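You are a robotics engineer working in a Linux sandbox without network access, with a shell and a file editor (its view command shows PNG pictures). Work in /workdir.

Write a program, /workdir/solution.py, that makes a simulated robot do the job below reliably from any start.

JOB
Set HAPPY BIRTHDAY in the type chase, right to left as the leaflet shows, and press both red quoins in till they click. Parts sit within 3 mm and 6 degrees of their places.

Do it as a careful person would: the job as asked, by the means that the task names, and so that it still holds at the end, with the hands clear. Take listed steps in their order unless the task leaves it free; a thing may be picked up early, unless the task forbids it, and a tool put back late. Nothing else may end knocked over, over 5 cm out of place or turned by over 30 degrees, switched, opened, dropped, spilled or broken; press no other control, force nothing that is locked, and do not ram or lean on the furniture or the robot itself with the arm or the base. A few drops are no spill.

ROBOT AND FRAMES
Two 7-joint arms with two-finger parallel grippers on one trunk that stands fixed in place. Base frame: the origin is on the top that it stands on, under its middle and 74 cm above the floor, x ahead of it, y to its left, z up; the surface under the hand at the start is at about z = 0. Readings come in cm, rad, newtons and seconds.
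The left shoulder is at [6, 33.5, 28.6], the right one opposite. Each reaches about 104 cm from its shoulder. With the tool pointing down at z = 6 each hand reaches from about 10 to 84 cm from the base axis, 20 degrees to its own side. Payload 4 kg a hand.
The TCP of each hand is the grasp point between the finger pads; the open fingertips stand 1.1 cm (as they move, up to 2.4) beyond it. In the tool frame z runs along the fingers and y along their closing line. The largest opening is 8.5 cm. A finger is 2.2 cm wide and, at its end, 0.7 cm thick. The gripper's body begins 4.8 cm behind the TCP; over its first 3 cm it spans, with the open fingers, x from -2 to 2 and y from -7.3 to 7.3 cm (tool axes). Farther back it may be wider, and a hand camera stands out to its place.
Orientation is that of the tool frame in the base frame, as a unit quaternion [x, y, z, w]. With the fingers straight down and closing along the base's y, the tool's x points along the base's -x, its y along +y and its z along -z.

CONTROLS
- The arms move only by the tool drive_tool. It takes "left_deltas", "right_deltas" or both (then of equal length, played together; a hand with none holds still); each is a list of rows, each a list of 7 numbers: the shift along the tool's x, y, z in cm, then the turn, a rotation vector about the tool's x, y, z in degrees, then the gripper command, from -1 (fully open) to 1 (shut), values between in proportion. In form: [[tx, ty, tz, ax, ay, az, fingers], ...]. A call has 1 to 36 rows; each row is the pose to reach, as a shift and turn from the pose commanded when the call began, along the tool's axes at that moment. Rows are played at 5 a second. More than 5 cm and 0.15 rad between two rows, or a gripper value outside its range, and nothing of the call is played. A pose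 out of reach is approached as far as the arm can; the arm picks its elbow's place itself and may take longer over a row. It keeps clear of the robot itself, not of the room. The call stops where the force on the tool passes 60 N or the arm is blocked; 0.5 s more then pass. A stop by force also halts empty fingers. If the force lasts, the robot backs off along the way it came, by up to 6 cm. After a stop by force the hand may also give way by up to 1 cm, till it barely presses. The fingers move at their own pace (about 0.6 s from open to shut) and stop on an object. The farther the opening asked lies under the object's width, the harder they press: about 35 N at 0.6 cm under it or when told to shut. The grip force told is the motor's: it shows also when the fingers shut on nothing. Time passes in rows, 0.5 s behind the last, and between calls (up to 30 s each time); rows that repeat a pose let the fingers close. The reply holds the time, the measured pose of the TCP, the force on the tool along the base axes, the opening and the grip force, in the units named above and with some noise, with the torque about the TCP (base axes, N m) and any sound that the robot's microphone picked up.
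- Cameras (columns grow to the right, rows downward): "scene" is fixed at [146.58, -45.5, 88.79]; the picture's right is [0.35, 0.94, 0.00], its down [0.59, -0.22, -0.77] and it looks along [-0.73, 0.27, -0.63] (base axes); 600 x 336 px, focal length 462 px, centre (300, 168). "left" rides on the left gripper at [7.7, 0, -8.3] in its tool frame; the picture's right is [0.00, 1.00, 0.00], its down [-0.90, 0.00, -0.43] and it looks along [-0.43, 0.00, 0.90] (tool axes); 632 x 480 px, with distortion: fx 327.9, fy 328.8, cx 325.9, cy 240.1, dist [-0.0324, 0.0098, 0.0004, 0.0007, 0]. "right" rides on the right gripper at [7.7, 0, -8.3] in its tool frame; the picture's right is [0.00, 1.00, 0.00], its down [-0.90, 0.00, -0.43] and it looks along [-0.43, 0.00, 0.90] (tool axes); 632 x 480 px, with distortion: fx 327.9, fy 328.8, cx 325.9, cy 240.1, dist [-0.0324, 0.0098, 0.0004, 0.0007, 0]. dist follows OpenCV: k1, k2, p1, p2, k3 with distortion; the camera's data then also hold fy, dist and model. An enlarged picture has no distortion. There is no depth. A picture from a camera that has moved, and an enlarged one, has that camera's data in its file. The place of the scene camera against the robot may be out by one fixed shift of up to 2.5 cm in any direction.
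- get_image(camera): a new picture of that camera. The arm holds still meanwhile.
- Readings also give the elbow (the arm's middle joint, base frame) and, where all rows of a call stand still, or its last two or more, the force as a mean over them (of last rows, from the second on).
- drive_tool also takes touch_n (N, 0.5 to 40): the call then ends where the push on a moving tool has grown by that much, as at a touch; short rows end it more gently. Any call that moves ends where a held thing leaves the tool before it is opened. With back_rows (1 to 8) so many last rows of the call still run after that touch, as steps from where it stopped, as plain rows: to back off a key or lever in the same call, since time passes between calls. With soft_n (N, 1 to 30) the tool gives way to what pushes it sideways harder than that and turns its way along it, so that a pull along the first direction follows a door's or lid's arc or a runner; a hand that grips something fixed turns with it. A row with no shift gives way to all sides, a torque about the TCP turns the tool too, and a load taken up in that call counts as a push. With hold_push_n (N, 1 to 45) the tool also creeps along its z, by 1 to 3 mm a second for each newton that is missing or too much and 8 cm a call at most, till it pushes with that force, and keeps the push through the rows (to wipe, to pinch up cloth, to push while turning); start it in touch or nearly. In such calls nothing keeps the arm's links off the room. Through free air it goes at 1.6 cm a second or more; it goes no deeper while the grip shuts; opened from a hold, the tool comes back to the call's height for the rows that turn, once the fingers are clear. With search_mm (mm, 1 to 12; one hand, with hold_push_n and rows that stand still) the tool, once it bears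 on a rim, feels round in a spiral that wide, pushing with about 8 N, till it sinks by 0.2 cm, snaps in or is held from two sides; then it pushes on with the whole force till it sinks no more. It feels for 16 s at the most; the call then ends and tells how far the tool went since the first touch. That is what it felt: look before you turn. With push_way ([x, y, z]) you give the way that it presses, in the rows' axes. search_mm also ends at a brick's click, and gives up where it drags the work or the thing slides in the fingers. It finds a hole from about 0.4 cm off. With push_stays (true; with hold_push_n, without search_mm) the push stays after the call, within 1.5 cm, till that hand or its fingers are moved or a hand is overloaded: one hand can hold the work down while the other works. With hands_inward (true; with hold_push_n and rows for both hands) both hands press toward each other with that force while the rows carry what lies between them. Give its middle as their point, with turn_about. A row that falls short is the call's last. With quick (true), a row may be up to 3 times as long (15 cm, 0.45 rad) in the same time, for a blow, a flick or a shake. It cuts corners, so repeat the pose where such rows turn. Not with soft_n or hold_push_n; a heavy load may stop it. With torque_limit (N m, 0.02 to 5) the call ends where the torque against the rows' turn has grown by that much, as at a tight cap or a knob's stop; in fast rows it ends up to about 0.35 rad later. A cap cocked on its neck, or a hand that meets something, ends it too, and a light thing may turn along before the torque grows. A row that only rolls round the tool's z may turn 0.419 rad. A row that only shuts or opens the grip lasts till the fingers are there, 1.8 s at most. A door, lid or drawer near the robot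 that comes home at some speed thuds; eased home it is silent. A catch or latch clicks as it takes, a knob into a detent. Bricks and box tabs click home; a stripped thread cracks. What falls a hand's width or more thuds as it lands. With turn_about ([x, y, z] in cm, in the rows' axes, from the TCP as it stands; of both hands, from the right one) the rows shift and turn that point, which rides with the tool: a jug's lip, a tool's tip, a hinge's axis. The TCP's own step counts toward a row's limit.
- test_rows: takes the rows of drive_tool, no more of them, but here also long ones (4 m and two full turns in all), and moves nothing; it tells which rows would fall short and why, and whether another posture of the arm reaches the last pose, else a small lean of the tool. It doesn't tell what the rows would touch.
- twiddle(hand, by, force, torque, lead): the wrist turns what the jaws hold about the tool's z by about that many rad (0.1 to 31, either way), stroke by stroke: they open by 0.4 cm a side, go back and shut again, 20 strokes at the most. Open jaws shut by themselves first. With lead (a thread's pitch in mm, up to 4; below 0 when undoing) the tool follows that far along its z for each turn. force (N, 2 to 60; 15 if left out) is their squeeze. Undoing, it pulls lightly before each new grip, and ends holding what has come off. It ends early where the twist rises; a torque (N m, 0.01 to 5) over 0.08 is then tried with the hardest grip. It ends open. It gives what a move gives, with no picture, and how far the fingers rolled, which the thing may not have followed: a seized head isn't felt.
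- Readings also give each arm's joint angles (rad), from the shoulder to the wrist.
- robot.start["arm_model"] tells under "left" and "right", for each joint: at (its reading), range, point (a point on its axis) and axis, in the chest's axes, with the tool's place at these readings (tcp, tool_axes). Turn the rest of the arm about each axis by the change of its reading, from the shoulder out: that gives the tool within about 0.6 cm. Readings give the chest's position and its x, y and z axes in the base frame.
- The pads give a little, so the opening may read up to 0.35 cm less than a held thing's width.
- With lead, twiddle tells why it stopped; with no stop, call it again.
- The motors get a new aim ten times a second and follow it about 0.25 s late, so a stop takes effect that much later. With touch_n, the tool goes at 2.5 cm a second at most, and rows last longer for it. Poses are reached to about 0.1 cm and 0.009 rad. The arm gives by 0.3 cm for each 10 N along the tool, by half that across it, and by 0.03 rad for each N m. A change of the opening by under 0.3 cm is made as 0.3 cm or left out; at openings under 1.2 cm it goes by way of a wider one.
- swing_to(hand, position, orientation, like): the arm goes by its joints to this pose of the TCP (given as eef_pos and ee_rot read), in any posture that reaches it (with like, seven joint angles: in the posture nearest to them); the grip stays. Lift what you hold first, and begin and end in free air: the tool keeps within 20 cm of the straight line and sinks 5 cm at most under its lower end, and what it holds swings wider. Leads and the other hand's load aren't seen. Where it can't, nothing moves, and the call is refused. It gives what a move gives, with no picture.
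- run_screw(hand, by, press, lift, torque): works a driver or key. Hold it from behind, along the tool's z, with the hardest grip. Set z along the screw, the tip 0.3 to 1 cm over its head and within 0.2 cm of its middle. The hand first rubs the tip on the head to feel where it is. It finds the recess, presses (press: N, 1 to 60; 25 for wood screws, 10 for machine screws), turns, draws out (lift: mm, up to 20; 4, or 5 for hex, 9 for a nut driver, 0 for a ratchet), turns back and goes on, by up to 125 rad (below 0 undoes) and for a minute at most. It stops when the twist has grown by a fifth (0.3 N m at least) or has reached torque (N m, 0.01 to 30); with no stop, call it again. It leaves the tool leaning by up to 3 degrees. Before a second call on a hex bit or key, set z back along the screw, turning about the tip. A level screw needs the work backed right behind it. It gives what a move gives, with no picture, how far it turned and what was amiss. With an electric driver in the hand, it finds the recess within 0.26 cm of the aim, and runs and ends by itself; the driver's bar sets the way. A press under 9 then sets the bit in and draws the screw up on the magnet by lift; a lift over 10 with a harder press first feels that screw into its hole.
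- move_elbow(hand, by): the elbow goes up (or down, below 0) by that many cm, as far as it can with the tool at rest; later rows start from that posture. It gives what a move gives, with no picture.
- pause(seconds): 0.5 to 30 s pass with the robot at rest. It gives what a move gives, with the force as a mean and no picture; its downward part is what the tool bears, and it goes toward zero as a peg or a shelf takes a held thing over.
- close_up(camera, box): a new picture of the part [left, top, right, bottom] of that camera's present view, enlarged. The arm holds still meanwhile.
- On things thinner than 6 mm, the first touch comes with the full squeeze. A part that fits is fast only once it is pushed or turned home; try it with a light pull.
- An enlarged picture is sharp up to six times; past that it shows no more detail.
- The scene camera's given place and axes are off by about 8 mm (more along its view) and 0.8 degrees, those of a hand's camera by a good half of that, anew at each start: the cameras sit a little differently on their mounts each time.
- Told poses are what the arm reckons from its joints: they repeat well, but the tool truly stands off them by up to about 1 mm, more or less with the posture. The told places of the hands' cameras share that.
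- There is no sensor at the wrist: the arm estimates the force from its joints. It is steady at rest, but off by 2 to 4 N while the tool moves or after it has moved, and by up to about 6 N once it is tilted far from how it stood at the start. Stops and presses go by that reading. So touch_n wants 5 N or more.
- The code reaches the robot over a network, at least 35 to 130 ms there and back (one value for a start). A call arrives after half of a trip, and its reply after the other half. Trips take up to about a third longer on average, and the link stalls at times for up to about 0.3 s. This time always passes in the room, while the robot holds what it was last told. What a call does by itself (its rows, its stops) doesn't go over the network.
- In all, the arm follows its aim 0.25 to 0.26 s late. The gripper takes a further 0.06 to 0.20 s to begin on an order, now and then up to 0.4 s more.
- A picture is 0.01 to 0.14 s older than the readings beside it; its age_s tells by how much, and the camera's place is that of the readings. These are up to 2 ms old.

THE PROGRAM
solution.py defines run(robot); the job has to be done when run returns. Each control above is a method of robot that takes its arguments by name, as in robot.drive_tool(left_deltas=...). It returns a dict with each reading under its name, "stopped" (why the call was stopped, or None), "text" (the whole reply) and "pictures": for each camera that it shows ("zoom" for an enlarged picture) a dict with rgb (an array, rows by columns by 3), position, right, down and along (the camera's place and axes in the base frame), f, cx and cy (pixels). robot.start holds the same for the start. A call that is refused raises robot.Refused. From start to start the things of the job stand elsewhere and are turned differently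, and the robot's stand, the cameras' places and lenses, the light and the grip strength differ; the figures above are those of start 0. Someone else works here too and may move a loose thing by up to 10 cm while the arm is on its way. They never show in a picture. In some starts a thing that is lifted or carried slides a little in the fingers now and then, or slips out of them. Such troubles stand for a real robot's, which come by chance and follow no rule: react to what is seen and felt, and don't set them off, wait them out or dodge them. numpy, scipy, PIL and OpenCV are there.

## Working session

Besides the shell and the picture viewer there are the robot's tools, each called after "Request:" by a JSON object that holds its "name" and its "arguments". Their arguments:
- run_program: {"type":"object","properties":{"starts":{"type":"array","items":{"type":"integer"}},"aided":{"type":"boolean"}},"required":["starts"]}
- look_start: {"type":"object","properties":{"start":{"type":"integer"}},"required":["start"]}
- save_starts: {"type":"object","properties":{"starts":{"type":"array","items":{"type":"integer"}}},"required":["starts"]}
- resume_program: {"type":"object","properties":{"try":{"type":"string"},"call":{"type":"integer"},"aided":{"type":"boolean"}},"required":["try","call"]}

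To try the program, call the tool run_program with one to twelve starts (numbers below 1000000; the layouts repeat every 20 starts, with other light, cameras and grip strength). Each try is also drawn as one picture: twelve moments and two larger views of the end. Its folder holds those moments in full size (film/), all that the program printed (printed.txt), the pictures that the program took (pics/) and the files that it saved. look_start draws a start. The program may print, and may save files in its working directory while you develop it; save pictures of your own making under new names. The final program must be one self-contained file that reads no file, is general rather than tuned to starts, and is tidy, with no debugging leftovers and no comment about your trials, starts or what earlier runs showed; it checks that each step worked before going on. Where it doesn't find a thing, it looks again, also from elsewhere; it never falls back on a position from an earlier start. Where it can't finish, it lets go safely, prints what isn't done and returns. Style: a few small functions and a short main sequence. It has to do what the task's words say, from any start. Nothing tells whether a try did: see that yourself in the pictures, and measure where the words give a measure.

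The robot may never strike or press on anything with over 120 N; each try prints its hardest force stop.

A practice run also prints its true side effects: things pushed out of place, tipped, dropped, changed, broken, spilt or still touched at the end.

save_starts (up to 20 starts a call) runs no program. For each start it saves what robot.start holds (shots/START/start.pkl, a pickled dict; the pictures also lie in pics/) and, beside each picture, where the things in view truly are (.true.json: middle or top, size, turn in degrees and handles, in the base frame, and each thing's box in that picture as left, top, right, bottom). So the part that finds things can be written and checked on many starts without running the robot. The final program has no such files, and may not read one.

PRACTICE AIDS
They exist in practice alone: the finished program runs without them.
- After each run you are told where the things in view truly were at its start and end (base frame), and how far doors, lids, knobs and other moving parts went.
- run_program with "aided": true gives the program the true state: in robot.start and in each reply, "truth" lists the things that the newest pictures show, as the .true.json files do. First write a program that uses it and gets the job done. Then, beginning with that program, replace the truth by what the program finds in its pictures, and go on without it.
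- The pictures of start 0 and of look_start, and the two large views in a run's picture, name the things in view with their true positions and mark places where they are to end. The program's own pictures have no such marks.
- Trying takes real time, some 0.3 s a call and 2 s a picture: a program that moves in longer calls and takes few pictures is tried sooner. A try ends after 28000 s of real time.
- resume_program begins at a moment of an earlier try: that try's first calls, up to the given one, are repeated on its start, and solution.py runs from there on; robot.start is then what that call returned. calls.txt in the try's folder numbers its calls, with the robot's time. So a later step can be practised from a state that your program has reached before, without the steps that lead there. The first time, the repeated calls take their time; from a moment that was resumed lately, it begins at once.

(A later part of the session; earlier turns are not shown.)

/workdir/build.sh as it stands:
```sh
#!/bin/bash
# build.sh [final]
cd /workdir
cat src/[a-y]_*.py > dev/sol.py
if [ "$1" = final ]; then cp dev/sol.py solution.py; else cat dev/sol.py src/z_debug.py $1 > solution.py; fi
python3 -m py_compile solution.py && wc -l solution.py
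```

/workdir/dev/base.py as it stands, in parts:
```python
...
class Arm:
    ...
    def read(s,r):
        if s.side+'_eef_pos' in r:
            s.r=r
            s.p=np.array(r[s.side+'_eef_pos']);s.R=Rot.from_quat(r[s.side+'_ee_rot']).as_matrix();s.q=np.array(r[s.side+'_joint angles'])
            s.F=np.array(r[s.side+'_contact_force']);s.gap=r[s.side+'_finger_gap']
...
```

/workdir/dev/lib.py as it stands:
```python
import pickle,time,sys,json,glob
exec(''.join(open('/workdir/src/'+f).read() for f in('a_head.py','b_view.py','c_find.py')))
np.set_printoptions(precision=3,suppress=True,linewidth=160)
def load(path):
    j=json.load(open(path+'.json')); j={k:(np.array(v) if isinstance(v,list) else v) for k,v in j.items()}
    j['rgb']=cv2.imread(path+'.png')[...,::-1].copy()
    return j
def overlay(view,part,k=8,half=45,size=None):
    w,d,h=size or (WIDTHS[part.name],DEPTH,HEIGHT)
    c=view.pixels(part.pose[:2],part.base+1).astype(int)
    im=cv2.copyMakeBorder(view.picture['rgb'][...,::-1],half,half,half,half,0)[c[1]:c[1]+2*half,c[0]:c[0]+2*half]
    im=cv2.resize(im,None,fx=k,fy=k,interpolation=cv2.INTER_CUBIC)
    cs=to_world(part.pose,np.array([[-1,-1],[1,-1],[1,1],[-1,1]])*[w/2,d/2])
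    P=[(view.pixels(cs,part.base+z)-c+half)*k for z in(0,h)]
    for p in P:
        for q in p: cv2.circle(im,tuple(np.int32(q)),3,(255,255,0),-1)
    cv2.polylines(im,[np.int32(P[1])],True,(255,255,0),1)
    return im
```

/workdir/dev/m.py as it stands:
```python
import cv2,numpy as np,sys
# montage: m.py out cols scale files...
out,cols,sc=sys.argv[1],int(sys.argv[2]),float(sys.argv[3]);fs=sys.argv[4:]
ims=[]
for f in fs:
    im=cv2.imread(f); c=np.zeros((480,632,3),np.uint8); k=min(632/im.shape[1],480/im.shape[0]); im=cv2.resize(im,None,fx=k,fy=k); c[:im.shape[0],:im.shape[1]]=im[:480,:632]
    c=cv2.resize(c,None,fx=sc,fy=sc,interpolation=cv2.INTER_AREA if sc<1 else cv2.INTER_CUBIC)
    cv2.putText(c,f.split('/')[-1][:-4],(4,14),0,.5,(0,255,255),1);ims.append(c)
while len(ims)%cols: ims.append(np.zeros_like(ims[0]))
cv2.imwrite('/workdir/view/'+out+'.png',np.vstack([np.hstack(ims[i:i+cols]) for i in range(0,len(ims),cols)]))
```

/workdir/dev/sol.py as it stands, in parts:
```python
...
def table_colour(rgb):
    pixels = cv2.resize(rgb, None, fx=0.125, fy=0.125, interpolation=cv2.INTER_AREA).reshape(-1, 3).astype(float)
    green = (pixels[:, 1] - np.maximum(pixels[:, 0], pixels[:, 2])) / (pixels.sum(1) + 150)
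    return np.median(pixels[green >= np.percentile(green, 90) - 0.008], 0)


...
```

Request:
{"name": "save_starts", "arguments": {"starts": [1020,1021,1022,1023,1024,1025,1026,1027,1028,1029,1030,1031,1032,1033,1034,1035,1036,1037,1038,1039]}}

```text
shots/1020: start.pkl, pics/000_scene.true.json, pics/000_right.true.json, pics/000_left.true.json
shots/1021: start.pkl, pics/000_scene.true.json, pics/000_right.true.json, pics/000_left.true.json
shots/1022: start.pkl, pics/000_scene.true.json, pics/000_right.true.json, pics/000_left.true.json
shots/1023: start.pkl, pics/000_scene.true.json, pics/000_right.true.json, pics/000_left.true.json
shots/1024: start.pkl, pics/000_scene.true.json, pics/000_right.true.json, pics/000_left.true.json
shots/1025: start.pkl, pics/000_scene.true.json, pics/000_right.true.json, pics/000_left.true.json
shots/1026: start.pkl, pics/000_scene.true.json, pics/000_right.true.json, pics/000_left.true.json
shots/1027: start.pkl, pics/000_scene.true.json, pics/000_right.true.json, pics/000_left.true.json
shots/1028: start.pkl, pics/000_scene.true.json, pics/000_right.true.json, pics/000_left.true.json
shots/1029: start.pkl, pics/000_scene.true.json, pics/000_right.true.json, pics/000_left.true.json
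shots/1030: start.pkl, pics/000_scene.true.json, pics/000_right.true.json, pics/000_left.true.json
shots/1031: start.pkl, pics/000_scene.true.json, pics/000_right.true.json, pics/000_left.true.json
shots/1032: start.pkl, pics/000_scene.true.json, pics/000_right.true.json, pics/000_left.true.json
shots/1033: start.pkl, pics/000_scene.true.json, pics/000_right.true.json, pics/000_left.true.json
shots/1034: start.pkl, pics/000_scene.true.json, pics/000_right.true.json, pics/000_left.true.json
shots/1035: start.pkl, pics/000_scene.true.json, pics/000_right.true.json, pics/000_left.true.json
shots/1036: start.pkl, pics/000_scene.true.json, pics/000_right.true.json, pics/000_left.true.json
shots/1037: start.pkl, pics/000_scene.true.json, pics/000_right.true.json, pics/000_left.true.json
shots/1038: start.pkl, pics/000_scene.true.json, pics/000_right.true.json, pics/000_left.true.json
shots/1039: start.pkl, pics/000_scene.true.json, pics/000_right.true.json, pics/000_left.true.json
```

Request:
{"name": "save_starts", "arguments": {"starts": [1040,1041,1042,1043,1044,1045,1046,1047,1048,1049,1050,1051,1052,1053,1054,1055,1056,1057,1058,1059]}}

```text
shots/1040: start.pkl, pics/000_scene.true.json, pics/000_right.true.json, pics/000_left.true.json
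shots/1041: start.pkl, pics/000_scene.true.json, pics/000_right.true.json, pics/000_left.true.json
shots/1042: start.pkl, pics/000_scene.true.json, pics/000_right.true.json, pics/000_left.true.json
shots/1043: start.pkl, pics/000_scene.true.json, pics/000_right.true.json, pics/000_left.true.json
shots/1044: start.pkl, pics/000_scene.true.json, pics/000_right.true.json, pics/000_left.true.json
shots/1045: start.pkl, pics/000_scene.true.json, pics/000_right.true.json, pics/000_left.true.json
shots/1046: start.pkl, pics/000_scene.true.json, pics/000_right.true.json, pics/000_left.true.json
shots/1047: start.pkl, pics/000_scene.true.json, pics/000_right.true.json, pics/000_left.true.json
shots/1048: start.pkl, pics/000_scene.true.json, pics/000_right.true.json, pics/000_left.true.json
shots/1049: start.pkl, pics/000_scene.true.json, pics/000_right.true.json, pics/000_left.true.json
shots/1050: start.pkl, pics/000_scene.true.json, pics/000_right.true.json, pics/000_left.true.json
shots/1051: start.pkl, pics/000_scene.true.json, pics/000_right.true.json, pics/000_left.true.json
shots/1052: start.pkl, pics/000_scene.true.json, pics/000_right.true.json, pics/000_left.true.json
shots/1053: start.pkl, pics/000_scene.true.json, pics/000_right.true.json, pics/000_left.true.json
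shots/1054: start.pkl, pics/000_scene.true.json, pics/000_right.true.json, pics/000_left.true.json
shots/1055: start.pkl, pics/000_scene.true.json, pics/000_right.true.json, pics/000_left.true.json
shots/1056: start.pkl, pics/000_scene.true.json, pics/000_right.true.json, pics/000_left.true.json
shots/1057: start.pkl, pics/000_scene.true.json, pics/000_right.true.json, pics/000_left.true.json
shots/1058: start.pkl, pics/000_scene.true.json, pics/000_right.true.json, pics/000_left.true.json
shots/1059: start.pkl, pics/000_scene.true.json, pics/000_right.true.json, pics/000_left.true.json
```

Request:
{"name": "save_starts", "arguments": {"starts": [1060,1061,1062,1063,1064,1065,1066,1067,1068,1069,1070,1071,1072,1073,1074,1075,1076,1077,1078,1079]}}

```text
shots/1060: start.pkl, pics/000_scene.true.json, pics/000_right.true.json, pics/000_left.true.json
shots/1061: start.pkl, pics/000_scene.true.json, pics/000_right.true.json, pics/000_left.true.json
shots/1062: start.pkl, pics/000_scene.true.json, pics/000_right.true.json, pics/000_left.true.json
shots/1063: start.pkl, pics/000_scene.true.json, pics/000_right.true.json, pics/000_left.true.json
shots/1064: start.pkl, pics/000_scene.true.json, pics/000_right.true.json, pics/000_left.true.json
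shots/1065: start.pkl, pics/000_scene.true.json, pics/000_right.true.json, pics/000_left.true.json
shots/1066: start.pkl, pics/000_scene.true.json, pics/000_right.true.json, pics/000_left.true.json
shots/1067: start.pkl, pics/000_scene.true.json, pics/000_right.true.json, pics/000_left.true.json
shots/1068: start.pkl, pics/000_scene.true.json, pics/000_right.true.json, pics/000_left.true.json
shots/1069: start.pkl, pics/000_scene.true.json, pics/000_right.true.json, pics/000_left.true.json
shots/1070: start.pkl, pics/000_scene.true.json, pics/000_right.true.json, pics/000_left.true.json
shots/1071: start.pkl, pics/000_scene.true.json, pics/000_right.true.json, pics/000_left.true.json
shots/1072: start.pkl, pics/000_scene.true.json, pics/000_right.true.json, pics/000_left.true.json
shots/1073: start.pkl, pics/000_scene.true.json, pics/000_right.true.json, pics/000_left.true.json
shots/1074: start.pkl, pics/000_scene.true.json, pics/000_right.true.json, pics/000_left.true.json
shots/1075: start.pkl, pics/000_scene.true.json, pics/000_right.true.json, pics/000_left.true.json
shots/1076: start.pkl, pics/000_scene.true.json, pics/000_right.true.json, pics/000_left.true.json
shots/1077: start.pkl, pics/000_scene.true.json, pics/000_right.true.json, pics/000_left.true.json
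shots/1078: start.pkl, pics/000_scene.true.json, pics/000_right.true.json, pics/000_left.true.json
shots/1079: start.pkl, pics/000_scene.true.json, pics/000_right.true.json, pics/000_left.true.json
```

Request:
{"name": "save_starts", "arguments": {"starts": [1080,1081,1082,1083,1084,1085,1086,1087,1088,1089,1090,1091,1092,1093,1094,1095,1096,1097,1098,1099]}}

```text
shots/1080: start.pkl, pics/000_scene.true.json, pics/000_right.true.json, pics/000_left.true.json
shots/1081: start.pkl, pics/000_scene.true.json, pics/000_right.true.json, pics/000_left.true.json
shots/1082: start.pkl, pics/000_scene.true.json, pics/000_right.true.json, pics/000_left.true.json
shots/1083: start.pkl, pics/000_scene.true.json, pics/000_right.true.json, pics/000_left.true.json
shots/1084: start.pkl, pics/000_scene.true.json, pics/000_right.true.json, pics/000_left.true.json
shots/1085: start.pkl, pics/000_scene.true.json, pics/000_right.true.json, pics/000_left.true.json
shots/1086: start.pkl, pics/000_scene.true.json, pics/000_right.true.json, pics/000_left.true.json
shots/1087: start.pkl, pics/000_scene.true.json, pics/000_right.true.json, pics/000_left.true.json
shots/1088: start.pkl, pics/000_scene.true.json, pics/000_right.true.json, pics/000_left.true.json
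shots/1089: start.pkl, pics/000_scene.true.json, pics/000_right.true.json, pics/000_left.true.json
shots/1090: start.pkl, pics/000_scene.true.json, pics/000_right.true.json, pics/000_left.true.json
shots/1091: start.pkl, pics/000_scene.true.json, pics/000_right.true.json, pics/000_left.true.json
shots/1092: start.pkl, pics/000_scene.true.json, pics/000_right.true.json, pics/000_left.true.json
shots/1093: start.pkl, pics/000_scene.true.json, pics/000_right.true.json, pics/000_left.true.json
shots/1094: start.pkl, pics/000_scene.true.json, pics/000_right.true.json, pics/000_left.true.json
shots/1095: start.pkl, pics/000_scene.true.json, pics/000_right.true.json, pics/000_left.true.json
shots/1096: start.pkl, pics/000_scene.true.json, pics/000_right.true.json, pics/000_left.true.json
shots/1097: start.pkl, pics/000_scene.true.json, pics/000_right.true.json, pics/000_left.true.json
shots/1098: start.pkl, pics/000_scene.true.json, pics/000_right.true.json, pics/000_left.true.json
shots/1099: start.pkl, pics/000_scene.true.json, pics/000_right.true.json, pics/000_left.true.json
```

```bash
cd /workdir && cat > dev/expo2.py <<'E'
import glob,cv2,numpy as np,sys
exec(open('dev/lib.py').read())
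rows=[]
for d in sorted(glob.glob('shots/*'),key=lambda d:int(d.split('/')[1])):
    s=int(d.split('/')[1])
    for c in('left','right','scene'):
        im=cv2.imread(f'{d}/pics/000_{c}.png')[...,::-1].copy(); top=im[:300]
        rows.append((s,c,(top.max(-1)>=253).mean(),np.median(top[...,1]),table_colour(im)))
for c in('left','right','scene'):
    r=[x for x in rows if x[1]==c]
    print(c,len(r),'table green pct',np.percentile([x[4][1] for x in r],[0,1,5,25,50,75,95,99,100]))
for x in rows:
    if x[2]>0.08 or x[3]<115 or x[4][1]>225: print(x)
E
python3 dev/expo2.py
```

```text
left 120 table green pct [127.   129.28 151.55 166.   177.   186.   202.35 221.62 240.  ]
right 120 table green pct [145.   147.57 156.8  171.   181.   193.   208.   211.62 223.  ]
scene 120 table green pct [115.   144.   151.95 163.   170.   181.25 195.1  203.81 205.  ]
(1004, 'left', np.float64(0.3796888185654008), np.float64(246.0), array([221., 240., 206.]))
(1004, 'scene', np.float64(0.09545), np.float64(182.0), array([174., 173., 138.]))
(1057, 'left', np.float64(0.08141350210970465), np.float64(204.0), array([202., 222., 196.]))
(1072, 'left', np.float64(0.12131856540084388), np.float64(214.0), array([198., 220., 194.]))
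```

```bash
cd /workdir && python3 dev/m.py ex 4 0.55 shots/1004/pics/000_left.png shots/1004/pics/000_right.png shots/1057/pics/000_left.png shots/1072/pics/000_left.png runs/027_start156/pics/000_scene.png runs/030_start202/pics/000_left.png shots/1002/pics/000_left.png shots/1022/pics/000_left.png && python3 - <<'E'
exec(open('/workdir/dev/lib.py').read())
import glob
rows=[]
for d in glob.glob('/workdir/shots/*'):
    s=pickle.load(open(d+'/start.pkl','rb'))
    for c in('left','right'):
        p=s['pictures'][c]
        rows.append((table_colour(p['rgb'])[1],p['rgb'].mean(),np.median(p['rgb']),d.split('/')[-1],c,np.array(s[c+'_eef_pos'])))
rows.sort(key=lambda r:r[0])
for r in rows[:8]+rows[-10:]: print(*r)
print(np.percentile([r[1] for r in rows],[0,1,5,25,50,75,95,99,100]))
for run in ('030_start200','030_start208','030_start202'):
  for c in('left','right'):
    print(run,c,[int(table_colour(cv2.imread(f)[...,::-1].copy())[1]) for f in sorted(glob.glob(f'/workdir/runs/{run}/pics/*_{c}.png'))][:40])
E
```

```text
127.0 112.16177149261604 119.0 1000 left [43.97 13.37 34.52]
127.0 99.01007274085795 112.0 18 left [43.04 16.12 28.05]
139.0 126.30493692862166 135.0 1091 left [45.78 50.42 33.01]
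142.0 119.05430621483825 128.0 1095 left [45.44  7.19 27.25]
142.0 117.2653261251758 132.0 1058 left [44.12 12.96 30.34]
143.0 130.40184489275669 132.0 1093 left [47.6  38.88 32.55]
145.0 116.26587992264416 122.0 1092 right [ 42.78 -16.93  33.94]
147.0 121.4274942862166 132.0 1015 right [ 44.88 -30.68  27.1 ]
209.0 169.33174995604782 184.0 3 right [ 45.69 -41.06  29.64]
209.0 160.97320675105485 183.0 1 left [43.97 13.38 27.98]
210.0 175.4880032524613 189.0 1085 right [37.59 -1.23 26.46]
212.0 171.13419699367088 188.0 1009 left [37.61  0.48 27.01]
212.0 174.775805423699 187.0 1040 right [ 47.27 -26.87  30.68]
214.0 167.3379647943038 186.0 1075 left [44.4  11.94 26.35]
220.0 183.23353001933896 201.0 1072 left [43.75 14.16 32.44]
222.0 174.93907019163152 192.0 1057 left [44.39 11.82 24.8 ]
223.0 186.42603067862166 201.0 1098 right [ 47.77 -25.93  27.35]
240.0 211.4201564697609 231.0 1004 left [49.38 22.73 30.89]
[ 99.01  116.656 125.322 136.179 146.679 153.195 169.36  180.213 211.42 ]
030_start200 left [193, 169, 212, 197, 187, 180, 175]
030_start200 right [195, 176, 200, 187, 197, 170, 175, 184, 190, 191, 180, 197, 180, 166, 173, 173, 174, 160, 172, 161, 175, 180, 167, 164, 173, 158, 158, 165, 160, 201, 176, 164, 173, 184, 194, 201, 195, 197, 185, 206]
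030_start208 left [208, 199, 239, 199, 236, 197, 195, 193, 199, 208, 221, 193, 210, 248, 206, 207, 208, 225, 188, 209, 224]
030_start208 right [180, 165, 203, 158, 193, 168, 167, 171, 166, 169, 172, 173, 191, 184, 170, 172, 169, 168, 165, 158, 167, 157, 205, 168, 177, 190, 196, 208, 185, 206, 197, 189, 189, 181, 182, 198, 186, 176, 195, 183]
030_start202 left [254, 254, 254, 254, 254]
030_start202 right [184, 169, 192, 176, 185]
```

View /workdir/view/ex.png

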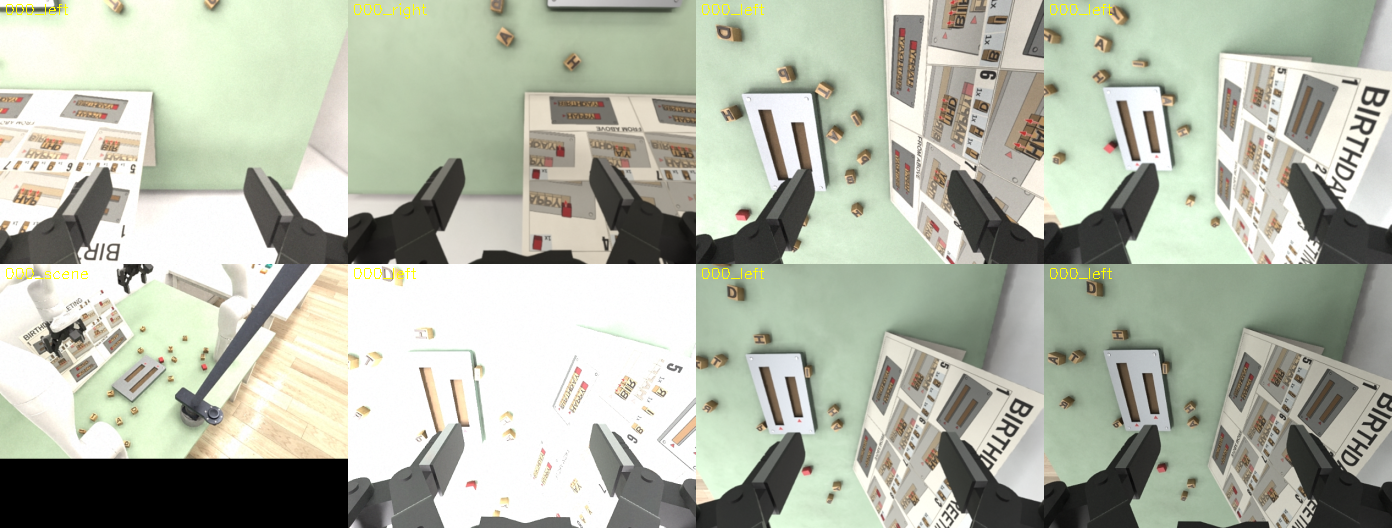

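```bash
cd /workdir; ./build.sh
```

```text
1423 solution.py
```

Request:
{"name": "run_program", "arguments": {"starts": [1004,1057,1072,1098,1000,1075], "aided": true}}

```text
start 1004: the program ran to its end; ended at 735 s after 457 calls; force stops 0; side effects: none; picture: runs/036_start1004/film.png
truly, at the start (base frame, cm): wooden letter h block middle [43.9, -16.0, 1.2], turned 46.0 degrees; wooden letter a block middle [39.7, -28.2, 1.2], turned 144.0 degrees; wooden letter p block middle [18.7, -14.4, 1.2], turned -128.0 degrees; wooden letter p block middle [34.1, 28.5, 1.2], turned -134.0 degrees; wooden letter y block middle [17.5, -9.7, 1.2], turned -136.0 degrees; wooden letter b block middle [34.7, -29.3, 1.2], turned 78.0 degrees; wooden letter r block middle [8.6, -11.5, 1.2], turned -4.0 degrees; wooden letter t block middle [34.7, 11.3, 1.2], turned -41.0 degrees; wooden letter h block middle [20.7, -36.7, 1.2], turned -129.0 degrees; wooden letter d block middle [16.1, 16.3, 1.2], turned 143.0 degrees; wooden letter a block middle [11.0, 5.3, 1.2], turned -7.0 degrees; wooden letter y block middle [22.6, 12.2, 1.2], turned 27.0 degrees; red quoin middle [14.0, -16.2, 1.0], turned -109.0 degrees; red quoin middle [14.3, -28.9, 1.0], turned -109.0 degrees; type leaflet middle [59.7, -4.0, 13.3], turned -91.0 degrees; wooden letter e block middle [23.1, -27.3, 1.2], turned -88.0 degrees
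truly, at the end (base frame, cm): wooden letter h block middle [26.2, -10.9, 2.0], turned -90.0 degrees; wooden letter a block middle [26.2, -7.1, 2.0], turned -90.0 degrees; wooden letter p block middle [31.8, -10.9, 2.0], turned -90.0 degrees; wooden letter p block middle [31.8, -9.3, 2.0], turned -90.0 degrees; wooden letter y block middle [31.8, -7.4, 2.0], turned -90.0 degrees; wooden letter b block middle [26.2, -17.2, 2.0], turned -90.0 degrees; wooden letter i block middle [26.2, -15.9, 2.0], turned -90.0 degrees; wooden letter r block middle [26.2, -14.5, 2.0], turned -90.0 degrees; wooden letter t block middle [26.2, -12.7, 2.0], turned -90.0 degrees; wooden letter h block middle [31.8, -14.7, 2.0], turned -90.0 degrees; wooden letter d block middle [26.2, -9.1, 2.0], turned -90.0 degrees; wooden letter a block middle [31.8, -12.8, 2.0], turned -90.0 degrees; wooden letter y block middle [26.2, -5.1, 2.0], turned -90.0 degrees; red quoin middle [31.8, -5.4, 1.8], turned 90.0 degrees; red quoin middle [26.2, -2.9, 1.8], turned 90.0 degrees
[ 457  735.0   527] END [6, 9]

start 1057: the program ran to its end; ended at 632 s after 415 calls; force stops 0; side effects: none; picture: runs/036_start1057/film.png
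truly, at the start (base frame, cm): wooden letter h block middle [47.9, -15.8, 1.2], turned 103.0 degrees; wooden letter a block middle [52.2, 3.5, 1.2], turned -44.0 degrees; wooden letter p block middle [40.9, -3.8, 1.2], turned 101.0 degrees; wooden letter p block middle [57.3, 9.0, 1.2], turned 39.0 degrees; wooden letter y block middle [76.6, -7.3, 1.2], turned 6.0 degrees; wooden letter b block middle [62.5, 5.9, 1.2], turned 103.0 degrees; wooden letter i block middle [48.9, 7.8, 1.2], turned -62.0 degrees; wooden letter r block middle [86.9, -11.2, 1.2], turned 47.0 degrees; wooden letter t block middle [43.6, 2.5, 1.2], turned -35.0 degrees; wooden letter h block middle [72.5, 6.9, 1.2], turned -54.0 degrees; wooden letter d block middle [34.6, -11.7, 1.2], turned 169.0 degrees; wooden letter a block middle [31.4, -22.6, 1.2], turned -119.0 degrees; wooden letter y block middle [22.4, -15.8, 1.2], turned 168.0 degrees; red quoin middle [77.2, -15.4, 1.0], turned 151.0 degrees; red quoin middle [74.9, -22.3, 1.0], turned -4.0 degrees; type leaflet middle [48.5, 23.3, 13.3], turned 4.0 degrees
truly, at the end (base frame, cm): wooden letter h block middle [59.7, -3.2, 2.0], turned 0.0 degrees; wooden letter a block middle [57.8, -3.2, 2.0], turned 0.0 degrees; wooden letter p block middle [55.9, -3.2, 2.0], turned 0.0 degrees; wooden letter p block middle [54.3, -3.2, 2.0], turned 0.0 degrees; wooden letter y block middle [50.0, -8.8, 2.0], turned 1.0 degrees; wooden letter b block middle [62.2, -8.9, 2.0], turned 0.0 degrees; wooden letter i block middle [60.8, -8.9, 2.0], turned 180.0 degrees; wooden letter r block middle [59.4, -8.8, 2.0], turned 0.0 degrees; wooden letter t block middle [57.7, -8.8, 2.0], turned 0.0 degrees; wooden letter h block middle [55.9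, -8.8, 2.0], turned 0.0 degrees; wooden letter d block middle [54.0, -8.8, 2.0], turned 0.0 degrees; wooden letter a block middle [52.1, -8.8, 2.0], turned 0.0 degrees; wooden letter y block middle [52.4, -3.2, 2.0], turned 0.0 degrees; red quoin middle [50.4, -3.2, 1.8], turned 0.0 degrees; red quoin middle [47.9, -8.8, 1.8], turned 0.0 degrees; type leaflet middle [48.5, 23.3, 13.3], turned 4.0 degrees
[ 415  631.8   470] END [6, 9]

start 1072: the program ran to its end; ended at 997 s after 566 calls; force stops 0; side effects: type quoin1 on the floor; picture: runs/036_start1072/film.png
truly, at the start (base frame, cm): wooden letter h block middle [54.7, 4.3, 1.2], turned 23.0 degrees; wooden letter a block middle [47.0, 1.6, 1.2], turned -6.0 degrees; wooden letter p block middle [22.6, -4.6, 1.2], turned 14.0 degrees; wooden letter p block middle [24.2, 6.5, 1.2], turned 3.0 degrees; wooden letter y block middle [77.6, 4.0, 1.2], turned -121.0 degrees; wooden letter b block middle [62.7, -30.2, 1.2], turned 67.0 degrees; wooden letter i block middle [39.3, -3.3, 1.2], turned -7.0 degrees; wooden letter r block middle [87.0, 11.2, 1.2], turned -139.0 degrees; wooden letter t block middle [33.9, -20.4, 1.2], turned -35.0 degrees; wooden letter h block middle [41.8, -12.3, 1.2], turned -147.0 degrees; wooden letter d block middle [44.6, -25.6, 1.2], turned 21.0 degrees; wooden letter a block middle [35.5, -10.1, 1.2], turned 58.0 degrees; wooden letter y block middle [30.7, -5.9, 1.2], turned 124.0 degrees; red quoin middle [59.2, -15.0, 1.0], turned 40.0 degrees; red quoin middle [83.8, -13.2, 1.0], turned 123.0 degrees; type leaflet middle [58.9, 21.9, 13.3], turned -3.0 degrees
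truly, at the end (base frame, cm): wooden letter h block middle [55.9, -8.8, 2.0], turned 0.0 degrees; wooden letter a block middle [52.1, -8.8, 2.0], turned 0.0 degrees; wooden letter p block middle [54.3, -3.2, 2.0], turned 0.0 degrees; wooden letter p block middle [55.9, -3.2, 2.0], turned 0.0 degrees; wooden letter y block middle [50.0, -8.8, 2.0], turned 0.0 degrees; wooden letter b block middle [62.2, -8.8, 2.0], turned 0.0 degrees; wooden letter i block middle [60.8, -8.8, 2.0], turned 0.0 degrees; wooden letter r block middle [59.4, -8.8, 2.0], turned 0.0 degrees; wooden letter t block middle [57.7, -8.8, 2.0], turned 0.0 degrees; wooden letter h block middle [59.7, -3.2, 2.0], turned 0.0 degrees; wooden letter d block middle [54.0, -8.8, 2.0], turned 0.0 degrees; wooden letter a block middle [57.8, -3.2, 2.0], turned 0.0 degrees; wooden letter y block middle [52.4, -3.2, 2.0], turned 0.0 degrees; red quoin middle [50.4, -3.2, 1.8], turned 0.0 degrees; type leaflet middle [58.9, 21.9, 13.3], turned -3.0 degrees
[ 391  556.8   413] TROUBLE the part slipped out of the fingers [ 76.8  -24.84  11.08]
[ 563  985.2   676] TROUBLE the quoin couldn't be set: the part slipped out of the fingers [91.77 12.02 14.33]
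Not done (the quoin couldn't be set: the part slipped out of the fingers). Still to set: quoin
[ 566  996.6   681] END [6, 8]

start 1098: the program ran to its end; ended at 629 s after 432 calls; force stops 0; side effects: none; picture: runs/036_start1098/film.png
truly, at the start (base frame, cm): wooden letter h block middle [55.1, 2.5, 1.2], turned -97.0 degrees; wooden letter a block middle [47.5, -24.1, 1.2], turned -41.0 degrees; wooden letter p block middle [46.7, -17.6, 1.2], turned -124.0 degrees; wooden letter p block middle [23.2, 9.3, 1.2], turned 71.0 degrees; wooden letter y block middle [87.2, 3.1, 1.2], turned 54.0 degrees; wooden letter b block middle [82.6, -1.9, 1.2], turned 69.0 degrees; wooden letter i block middle [22.0, -11.0, 1.2], turned 179.0 degrees; wooden letter r block middle [69.6, -26.2, 1.2], turned 79.0 degrees; wooden letter t block middle [38.1, 7.3, 1.2], turned -173.0 degrees; wooden letter h block middle [68.4, -13.9, 1.2], turned 42.0 degrees; wooden letter d block middle [15.3, 12.8, 1.2], turned 131.0 degrees; wooden letter a block middle [29.0, -2.0, 1.2], turned 10.0 degrees; wooden letter y block middle [38.9, -7.5, 1.2], turned -87.0 degrees; red quoin middle [75.6, -3.5, 1.0], turned -107.0 degrees; red quoin middle [77.3, -9.4, 1.0], turned 67.0 degrees; type leaflet middle [55.6, 20.8, 13.3], turned 0.0 degrees
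truly, at the end (base frame, cm): wooden letter h block middle [59.7, -3.2, 2.0], turned 0.0 degrees; wooden letter a block middle [52.1, -8.8, 2.0], turned 0.0 degrees; wooden letter p block middle [55.9, -3.2, 2.0], turned 0.0 degrees; wooden letter p block middle [54.3, -3.2, 2.0], turned 0.0 degrees; wooden letter y block middle [50.1, -8.8, 2.0], turned 0.0 degrees; wooden letter b block middle [62.2, -8.8, 2.0], turned 0.0 degrees; wooden letter i block middle [60.8, -8.8, 2.0], turned 180.0 degrees; wooden letter r block middle [59.5, -8.8, 2.0], turned 0.0 degrees; wooden letter t block middle [57.7, -8.8, 2.0], turned 0.0 degrees; wooden letter h block middle [55.9, -8.8, 2.0], turned 0.0 degrees; wooden letter d block middle [54.1, -8.8, 2.0], turned 0.0 degrees; wooden letter a block middle [57.8, -3.2, 2.0], turned 0.0 degrees; wooden letter y block middle [52.5, -3.2, 2.0], turned 0.0 degrees; red quoin middle [47.9, -8.8, 1.8], turned -179.0 degrees; red quoin middle [50.4, -3.2, 1.8], turned 179.0 degrees; type leaflet middle [55.6, 20.8, 13.3], turned 0.0 degrees
[ 432  629.0   469] END [6, 9]

start 1000: the program ran to its end; ended at 631 s after 455 calls; force stops 0; side effects: none; picture: runs/036_start1000/film.png
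truly, at the start (base frame, cm): wooden letter h block middle [53.6, -17.4, 1.2], turned 104.0 degrees; wooden letter a block middle [60.6, -16.0, 1.2], turned 124.0 degrees; wooden letter p block middle [64.0, 5.0, 1.2], turned 53.0 degrees; wooden letter p block middle [50.2, 5.9, 1.2], turned -25.0 degrees; wooden letter y block middle [77.7, 8.6, 1.2], turned 82.0 degrees; wooden letter b block middle [79.6, -13.1, 1.2], turned -168.0 degrees; wooden letter i block middle [35.6, -16.1, 1.2], turned 114.0 degrees; wooden letter r block middle [92.4, -6.4, 1.2], turned -128.0 degrees; wooden letter t block middle [41.2, -23.3, 1.2], turned -17.0 degrees; wooden letter h block middle [57.0, 10.3, 1.2], turned -163.0 degrees; wooden letter d block middle [17.3, -1.0, 1.2], turned -176.0 degrees; wooden letter a block middle [41.9, -3.1, 1.2], turned -6.0 degrees; wooden letter y block middle [29.2, 8.4, 1.2], turned 34.0 degrees; red quoin middle [71.9, 1.3, 1.0], turned -169.0 degrees; red quoin middle [77.8, -30.4, 1.0], turned -63.0 degrees; type leaflet middle [55.7, 25.5, 13.3], turned 4.0 degrees
truly, at the end (base frame, cm): wooden letter h block middle [59.7, -3.2, 2.0], turned 0.0 degrees; wooden letter a block middle [52.1, -8.8, 2.0], turned 0.0 degrees; wooden letter p block middle [54.3, -3.2, 2.0], turned 0.0 degrees; wooden letter p block middle [55.9, -3.2, 2.0], turned 0.0 degrees; wooden letter y block middle [50.1, -8.8, 2.0], turned 0.0 degrees; wooden letter b block middle [62.2, -8.8, 2.0], turned 0.0 degrees; wooden letter i block middle [60.8, -8.8, 2.0], turned 0.0 degrees; wooden letter r block middle [59.4, -8.8, 2.0], turned 0.0 degrees; wooden letter t block middle [57.7, -8.8, 2.0], turned 0.0 degrees; wooden letter h block middle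 [55.9, -8.8, 2.0], turned 0.0 degrees; wooden letter d block middle [54.1, -8.8, 2.0], turned 0.0 degrees; wooden letter a block middle [57.8, -3.2, 2.0], turned 0.0 degrees; wooden letter y block middle [52.5, -3.2, 2.0], turned 0.0 degrees; red quoin middle [50.4, -3.2, 1.8], turned 0.0 degrees; red quoin middle [47.9, -8.8, 1.8], turned 0.0 degrees; type leaflet middle [55.7, 25.5, 13.3], turned 4.0 degrees
[ 455  630.7   479] END [6, 9]

start 1075: the program ran to its end; ended at 644 s after 465 calls; force stops 0; side effects: none; picture: runs/036_start1075/film.png
truly, at the start (base frame, cm): wooden letter h block middle [46.8, -23.1, 1.2], turned -98.0 degrees; wooden letter a block middle [85.6, -12.3, 1.2], turned 158.0 degrees; wooden letter p block middle [34.2, -0.3, 1.2], turned 39.0 degrees; wooden letter p block middle [50.2, 7.0, 1.2], turned -142.0 degrees; wooden letter y block middle [75.5, 14.1, 1.2], turned 50.0 degrees; wooden letter b block middle [49.5, -13.8, 1.2], turned -37.0 degrees; wooden letter i block middle [54.6, -19.9, 1.2], turned 174.0 degrees; wooden letter r block middle [67.9, 7.3, 1.2], turned 66.0 degrees; wooden letter t block middle [31.5, -18.9, 1.2], turned -148.0 degrees; wooden letter h block middle [73.8, -4.1, 1.2], turned 73.0 degrees; wooden letter d block middle [55.6, 3.3, 1.2], turned 38.0 degrees; wooden letter a block middle [21.6, 12.8, 1.2], turned -9.0 degrees; wooden letter y block middle [27.3, -0.8, 1.2], turned 178.0 degrees; red quoin middle [73.1, 1.2, 1.0], turned -26.0 degrees; red quoin middle [81.9, -19.8, 1.0], turned -31.0 degrees; type leaflet middle [51.3, 23.3, 13.3], turned 0.0 degrees
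truly, at the end (base frame, cm): wooden letter h block middle [59.7, -3.2, 2.0], turned 0.0 degrees; wooden letter a block middle [57.8, -3.2, 2.0], turned 0.0 degrees; wooden letter p block middle [55.9, -3.2, 2.0], turned 0.0 degrees; wooden letter p block middle [54.3, -3.2, 2.0], turned 0.0 degrees; wooden letter y block middle [50.0, -8.8, 2.0], turned 0.0 degrees; wooden letter b block middle [62.2, -8.8, 2.0], turned 0.0 degrees; wooden letter i block middle [60.8, -8.8, 2.0], turned 180.0 degrees; wooden letter r block middle [59.4, -8.9, 2.0], turned 0.0 degrees; wooden letter t block middle [57.7, -8.8, 2.0], turned 0.0 degrees; wooden letter h block middle [55.9, -8.8, 2.0], turned 0.0 degrees; wooden letter d block middle [54.0, -8.8, 2.0], turned 0.0 degrees; wooden letter a block middle [52.1, -8.8, 2.0], turned -1.0 degrees; wooden letter y block middle [52.5, -3.2, 2.0], turned 0.0 degrees; red quoin middle [50.4, -3.2, 1.8], turned 180.0 degrees; red quoin middle [47.9, -8.8, 1.8], turned 0.0 degrees; type leaflet middle [51.3, 23.3, 13.3], turned 0.0 degrees
[ 465  643.5   481] END [6, 9]
```

```bash
cd /workdir; grep -n "TROUBLE" runs/036_start1072/log.txt | head -2; awk -F'[][]' '{split($2,a," "); if (a[1]>=380 && a[1]<=398) print}' runs/036_start1072/log.txt | grep -v verify | cut -c1-330; grep "survey" runs/036_start1072/log.txt | cut -c1-250; cat dev/slips.py
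```

```text
471:[ 391  556.8   413] TROUBLE the part slipped out of the fingers [ 76.8  -24.84  11.08]
813:[ 563  985.2   676] TROUBLE the quoin couldn't be set: the part slipped out of the fingers [91.77 12.02 14.33]
[ 380  542.5   402]     swing r [ 82.82 -13.74   7.69] err [-0.03  0.08 -0.05] q [ 0.13  1.02 -0.    1.25 -0.99  0.35  1.31] gap 3.4 F [-1.7  0.4  0.2]
[ 381  543.5   402]     drive r [ 82.82 -13.74   7.69] at [ 0.03 -0.01 -0.08] F [-2.8  1.2  0.2] gap 4.08  
[ 381  543.5   402] < hover_over (G(right tw270 ln42 sh0.00 pl1.2 fetch) quoin[ 83.6  -13.24 -56.83]b0.0m0.01) 
[ 383  543.5   403] < read_block quoin[ 83.55 -13.26 -56.9 ]b0.0m0.01 
[ 384  543.5   403] > take  G(right tw270 ln42 sh0.00 pl1.2 fetch) quoin[ 83.55 -13.26 -56.9 ]b0.0m0.01
[ 385  545.0   404]     drive r [ 82.82 -13.74   7.69] at [ 0.02 -0.01  0.05] F [-2.3  1.   0.1] gap 3.2  
[ 386  546.0   404]     drive r [ 82.78 -13.77   4.89] at [ 0.03 -0.   -0.07] F [-2.9  1.9  0.9] gap 3.2  
[ 387  547.7   405]     drive r [ 82.78 -13.77   2.89] at [ 0.01  0.01 -0.  ] F [-1.8  2.1  1.3] gap 3.2  t7
[ 388  548.9   406]     drive r [ 82.78 -13.77   2.89] at [ 0.01 -0.    0.01] F [-2.2  2.5  1.1] gap 2.01  
[ 389  550.1   407]     drive r [ 82.78 -13.77   7.69] at [-0.02  0.09 -0.01] F [-2.   0.7  0.6] gap 2.01  
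[ 389  550.1   407] > put_down 
[ 390  554.2   411]     swing r [ 78.55 -25.68  12.21] err [0.04 0.04 0.08] q [ 0.1   0.81 -0.01  1.54  0.08  0.09  0.29] gap 2.01 F [-3.1  1.3  0.4]
[ 391  556.8   413]   TEXT swing_to ['stopped (right hand): the held thing left the tool; the commanded pose is now the measured one']
[ 391  556.8   413] TROUBLE the part slipped out of the fingers [ 76.8  -24.84  11.08]
[ 392  558.4   414]   TEXT pause ['heard: thud, thud']
[ 393  558.4   414]   TRUTH [('red quoin', [136.5, -48.3, -73.0], 68.0, 180)]
[ 393  558.4   414]     swing r [ 76.8  -24.84  11.08] err [0. 0. 0.] q [-0.1   0.83 -0.26  1.59  0.45  0.05  0.03] gap 0.0 F [-2.   2.3 -0.2]
[ 393  558.4   414] > aim_camera  [ 76.8  -24.84  11.08] 26
[ 394  562.0   416]     swing r [ 71.57 -24.84  17.01] err [0.03 0.01 0.  ] q [ 0.13  0.77 -0.01  1.2   0.05  0.92 -0.16] gap 0.0 F [-1.8  0.3  0.4]
[ 395  563.4   417]     drive r [ 71.57 -24.84  17.01] at [0.03 0.03 0.  ] F [-1.7  0.2  0.2] gap 8.52  
[ 396  563.4   418] < look_down None  TRUE []
[ 396  563.4   418] > aim_camera  [54.81 -6.09  0.  ] 26
[ 397  566.4   419]     swing r [50.28 -8.7  17.01] err [-0.05 -0.01  0.05] q [ 0.5   0.44 -0.    1.81 -0.01  0.63  0.03] gap 8.52 F [0.2 0.5 2.1]
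[ 398  566.4   420] < measure_chase True [54.75 -6.08] 0.05 
[ 398  566.4   420] < look_down None  TRUE [('h block', [55.9, -8.8, 2.0], 0.0, 0), ('a block', [52.1, -8.8, 2.0], 0.0, 0), ('p block', [54.3, -3.2, 2.0], 0.0, 0), ('p block', [55.9, -3.2, 2.0], 0.0, 0), ('t block', [57.7, -8.8, 2.0], 0.0, 0), ('d block', [54.0, -8.8, 2.0], 0.0, 0), ('y block', [52.4, -3.2, 2.0], 0.0, 0)]
[ 398  566.4   420] > seek 
[ 398  566.4   420] > aim_camera  [42. -8.] 26
[   0    0.0     0] > survey 
[  11   12.8    10] < survey None chase [55.  -5.5  0. ] leaflet [59.   23.   -0.03] table [ -8.  -41.5] [118.  43.] [ 34.02 -19.55] [35.52 -9.05] [39.52 -2.3 ] [ 42.02 -11.55] [ 44.77 -24.8 ] [47.27  3.2 ] [54.77  5.2 ] [ 59.52 -14.05] [ 62.77 -29.3
import glob,re
for f in sorted(glob.glob("runs/0[12][0-9]_*/log.txt")):
    if int(f[5:8])<19: continue
    L=open(f).read().split("\n")
    for i,l in enumerate(L):
        if "TROUBLE" in l and "slipped" in l and "purpose" not in l:
            ctx=[m for m in L[:i] if "] > " in m and "aim_camera" not in m][-1][20:60]
            last=[m for m in L[max(0,i-3):i+5] if "  drive" in m or "  swing" in m or "TEXT" in m]
            kind=[m for m in L[i-2:i] if "TEXT" in m]
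            print(f[5:17], ctx.strip()[:34].ljust(34), (kind[0].split("TEXT")[1].split()[0] if kind else "?").ljust(10), l.split("fingers")[1])
```

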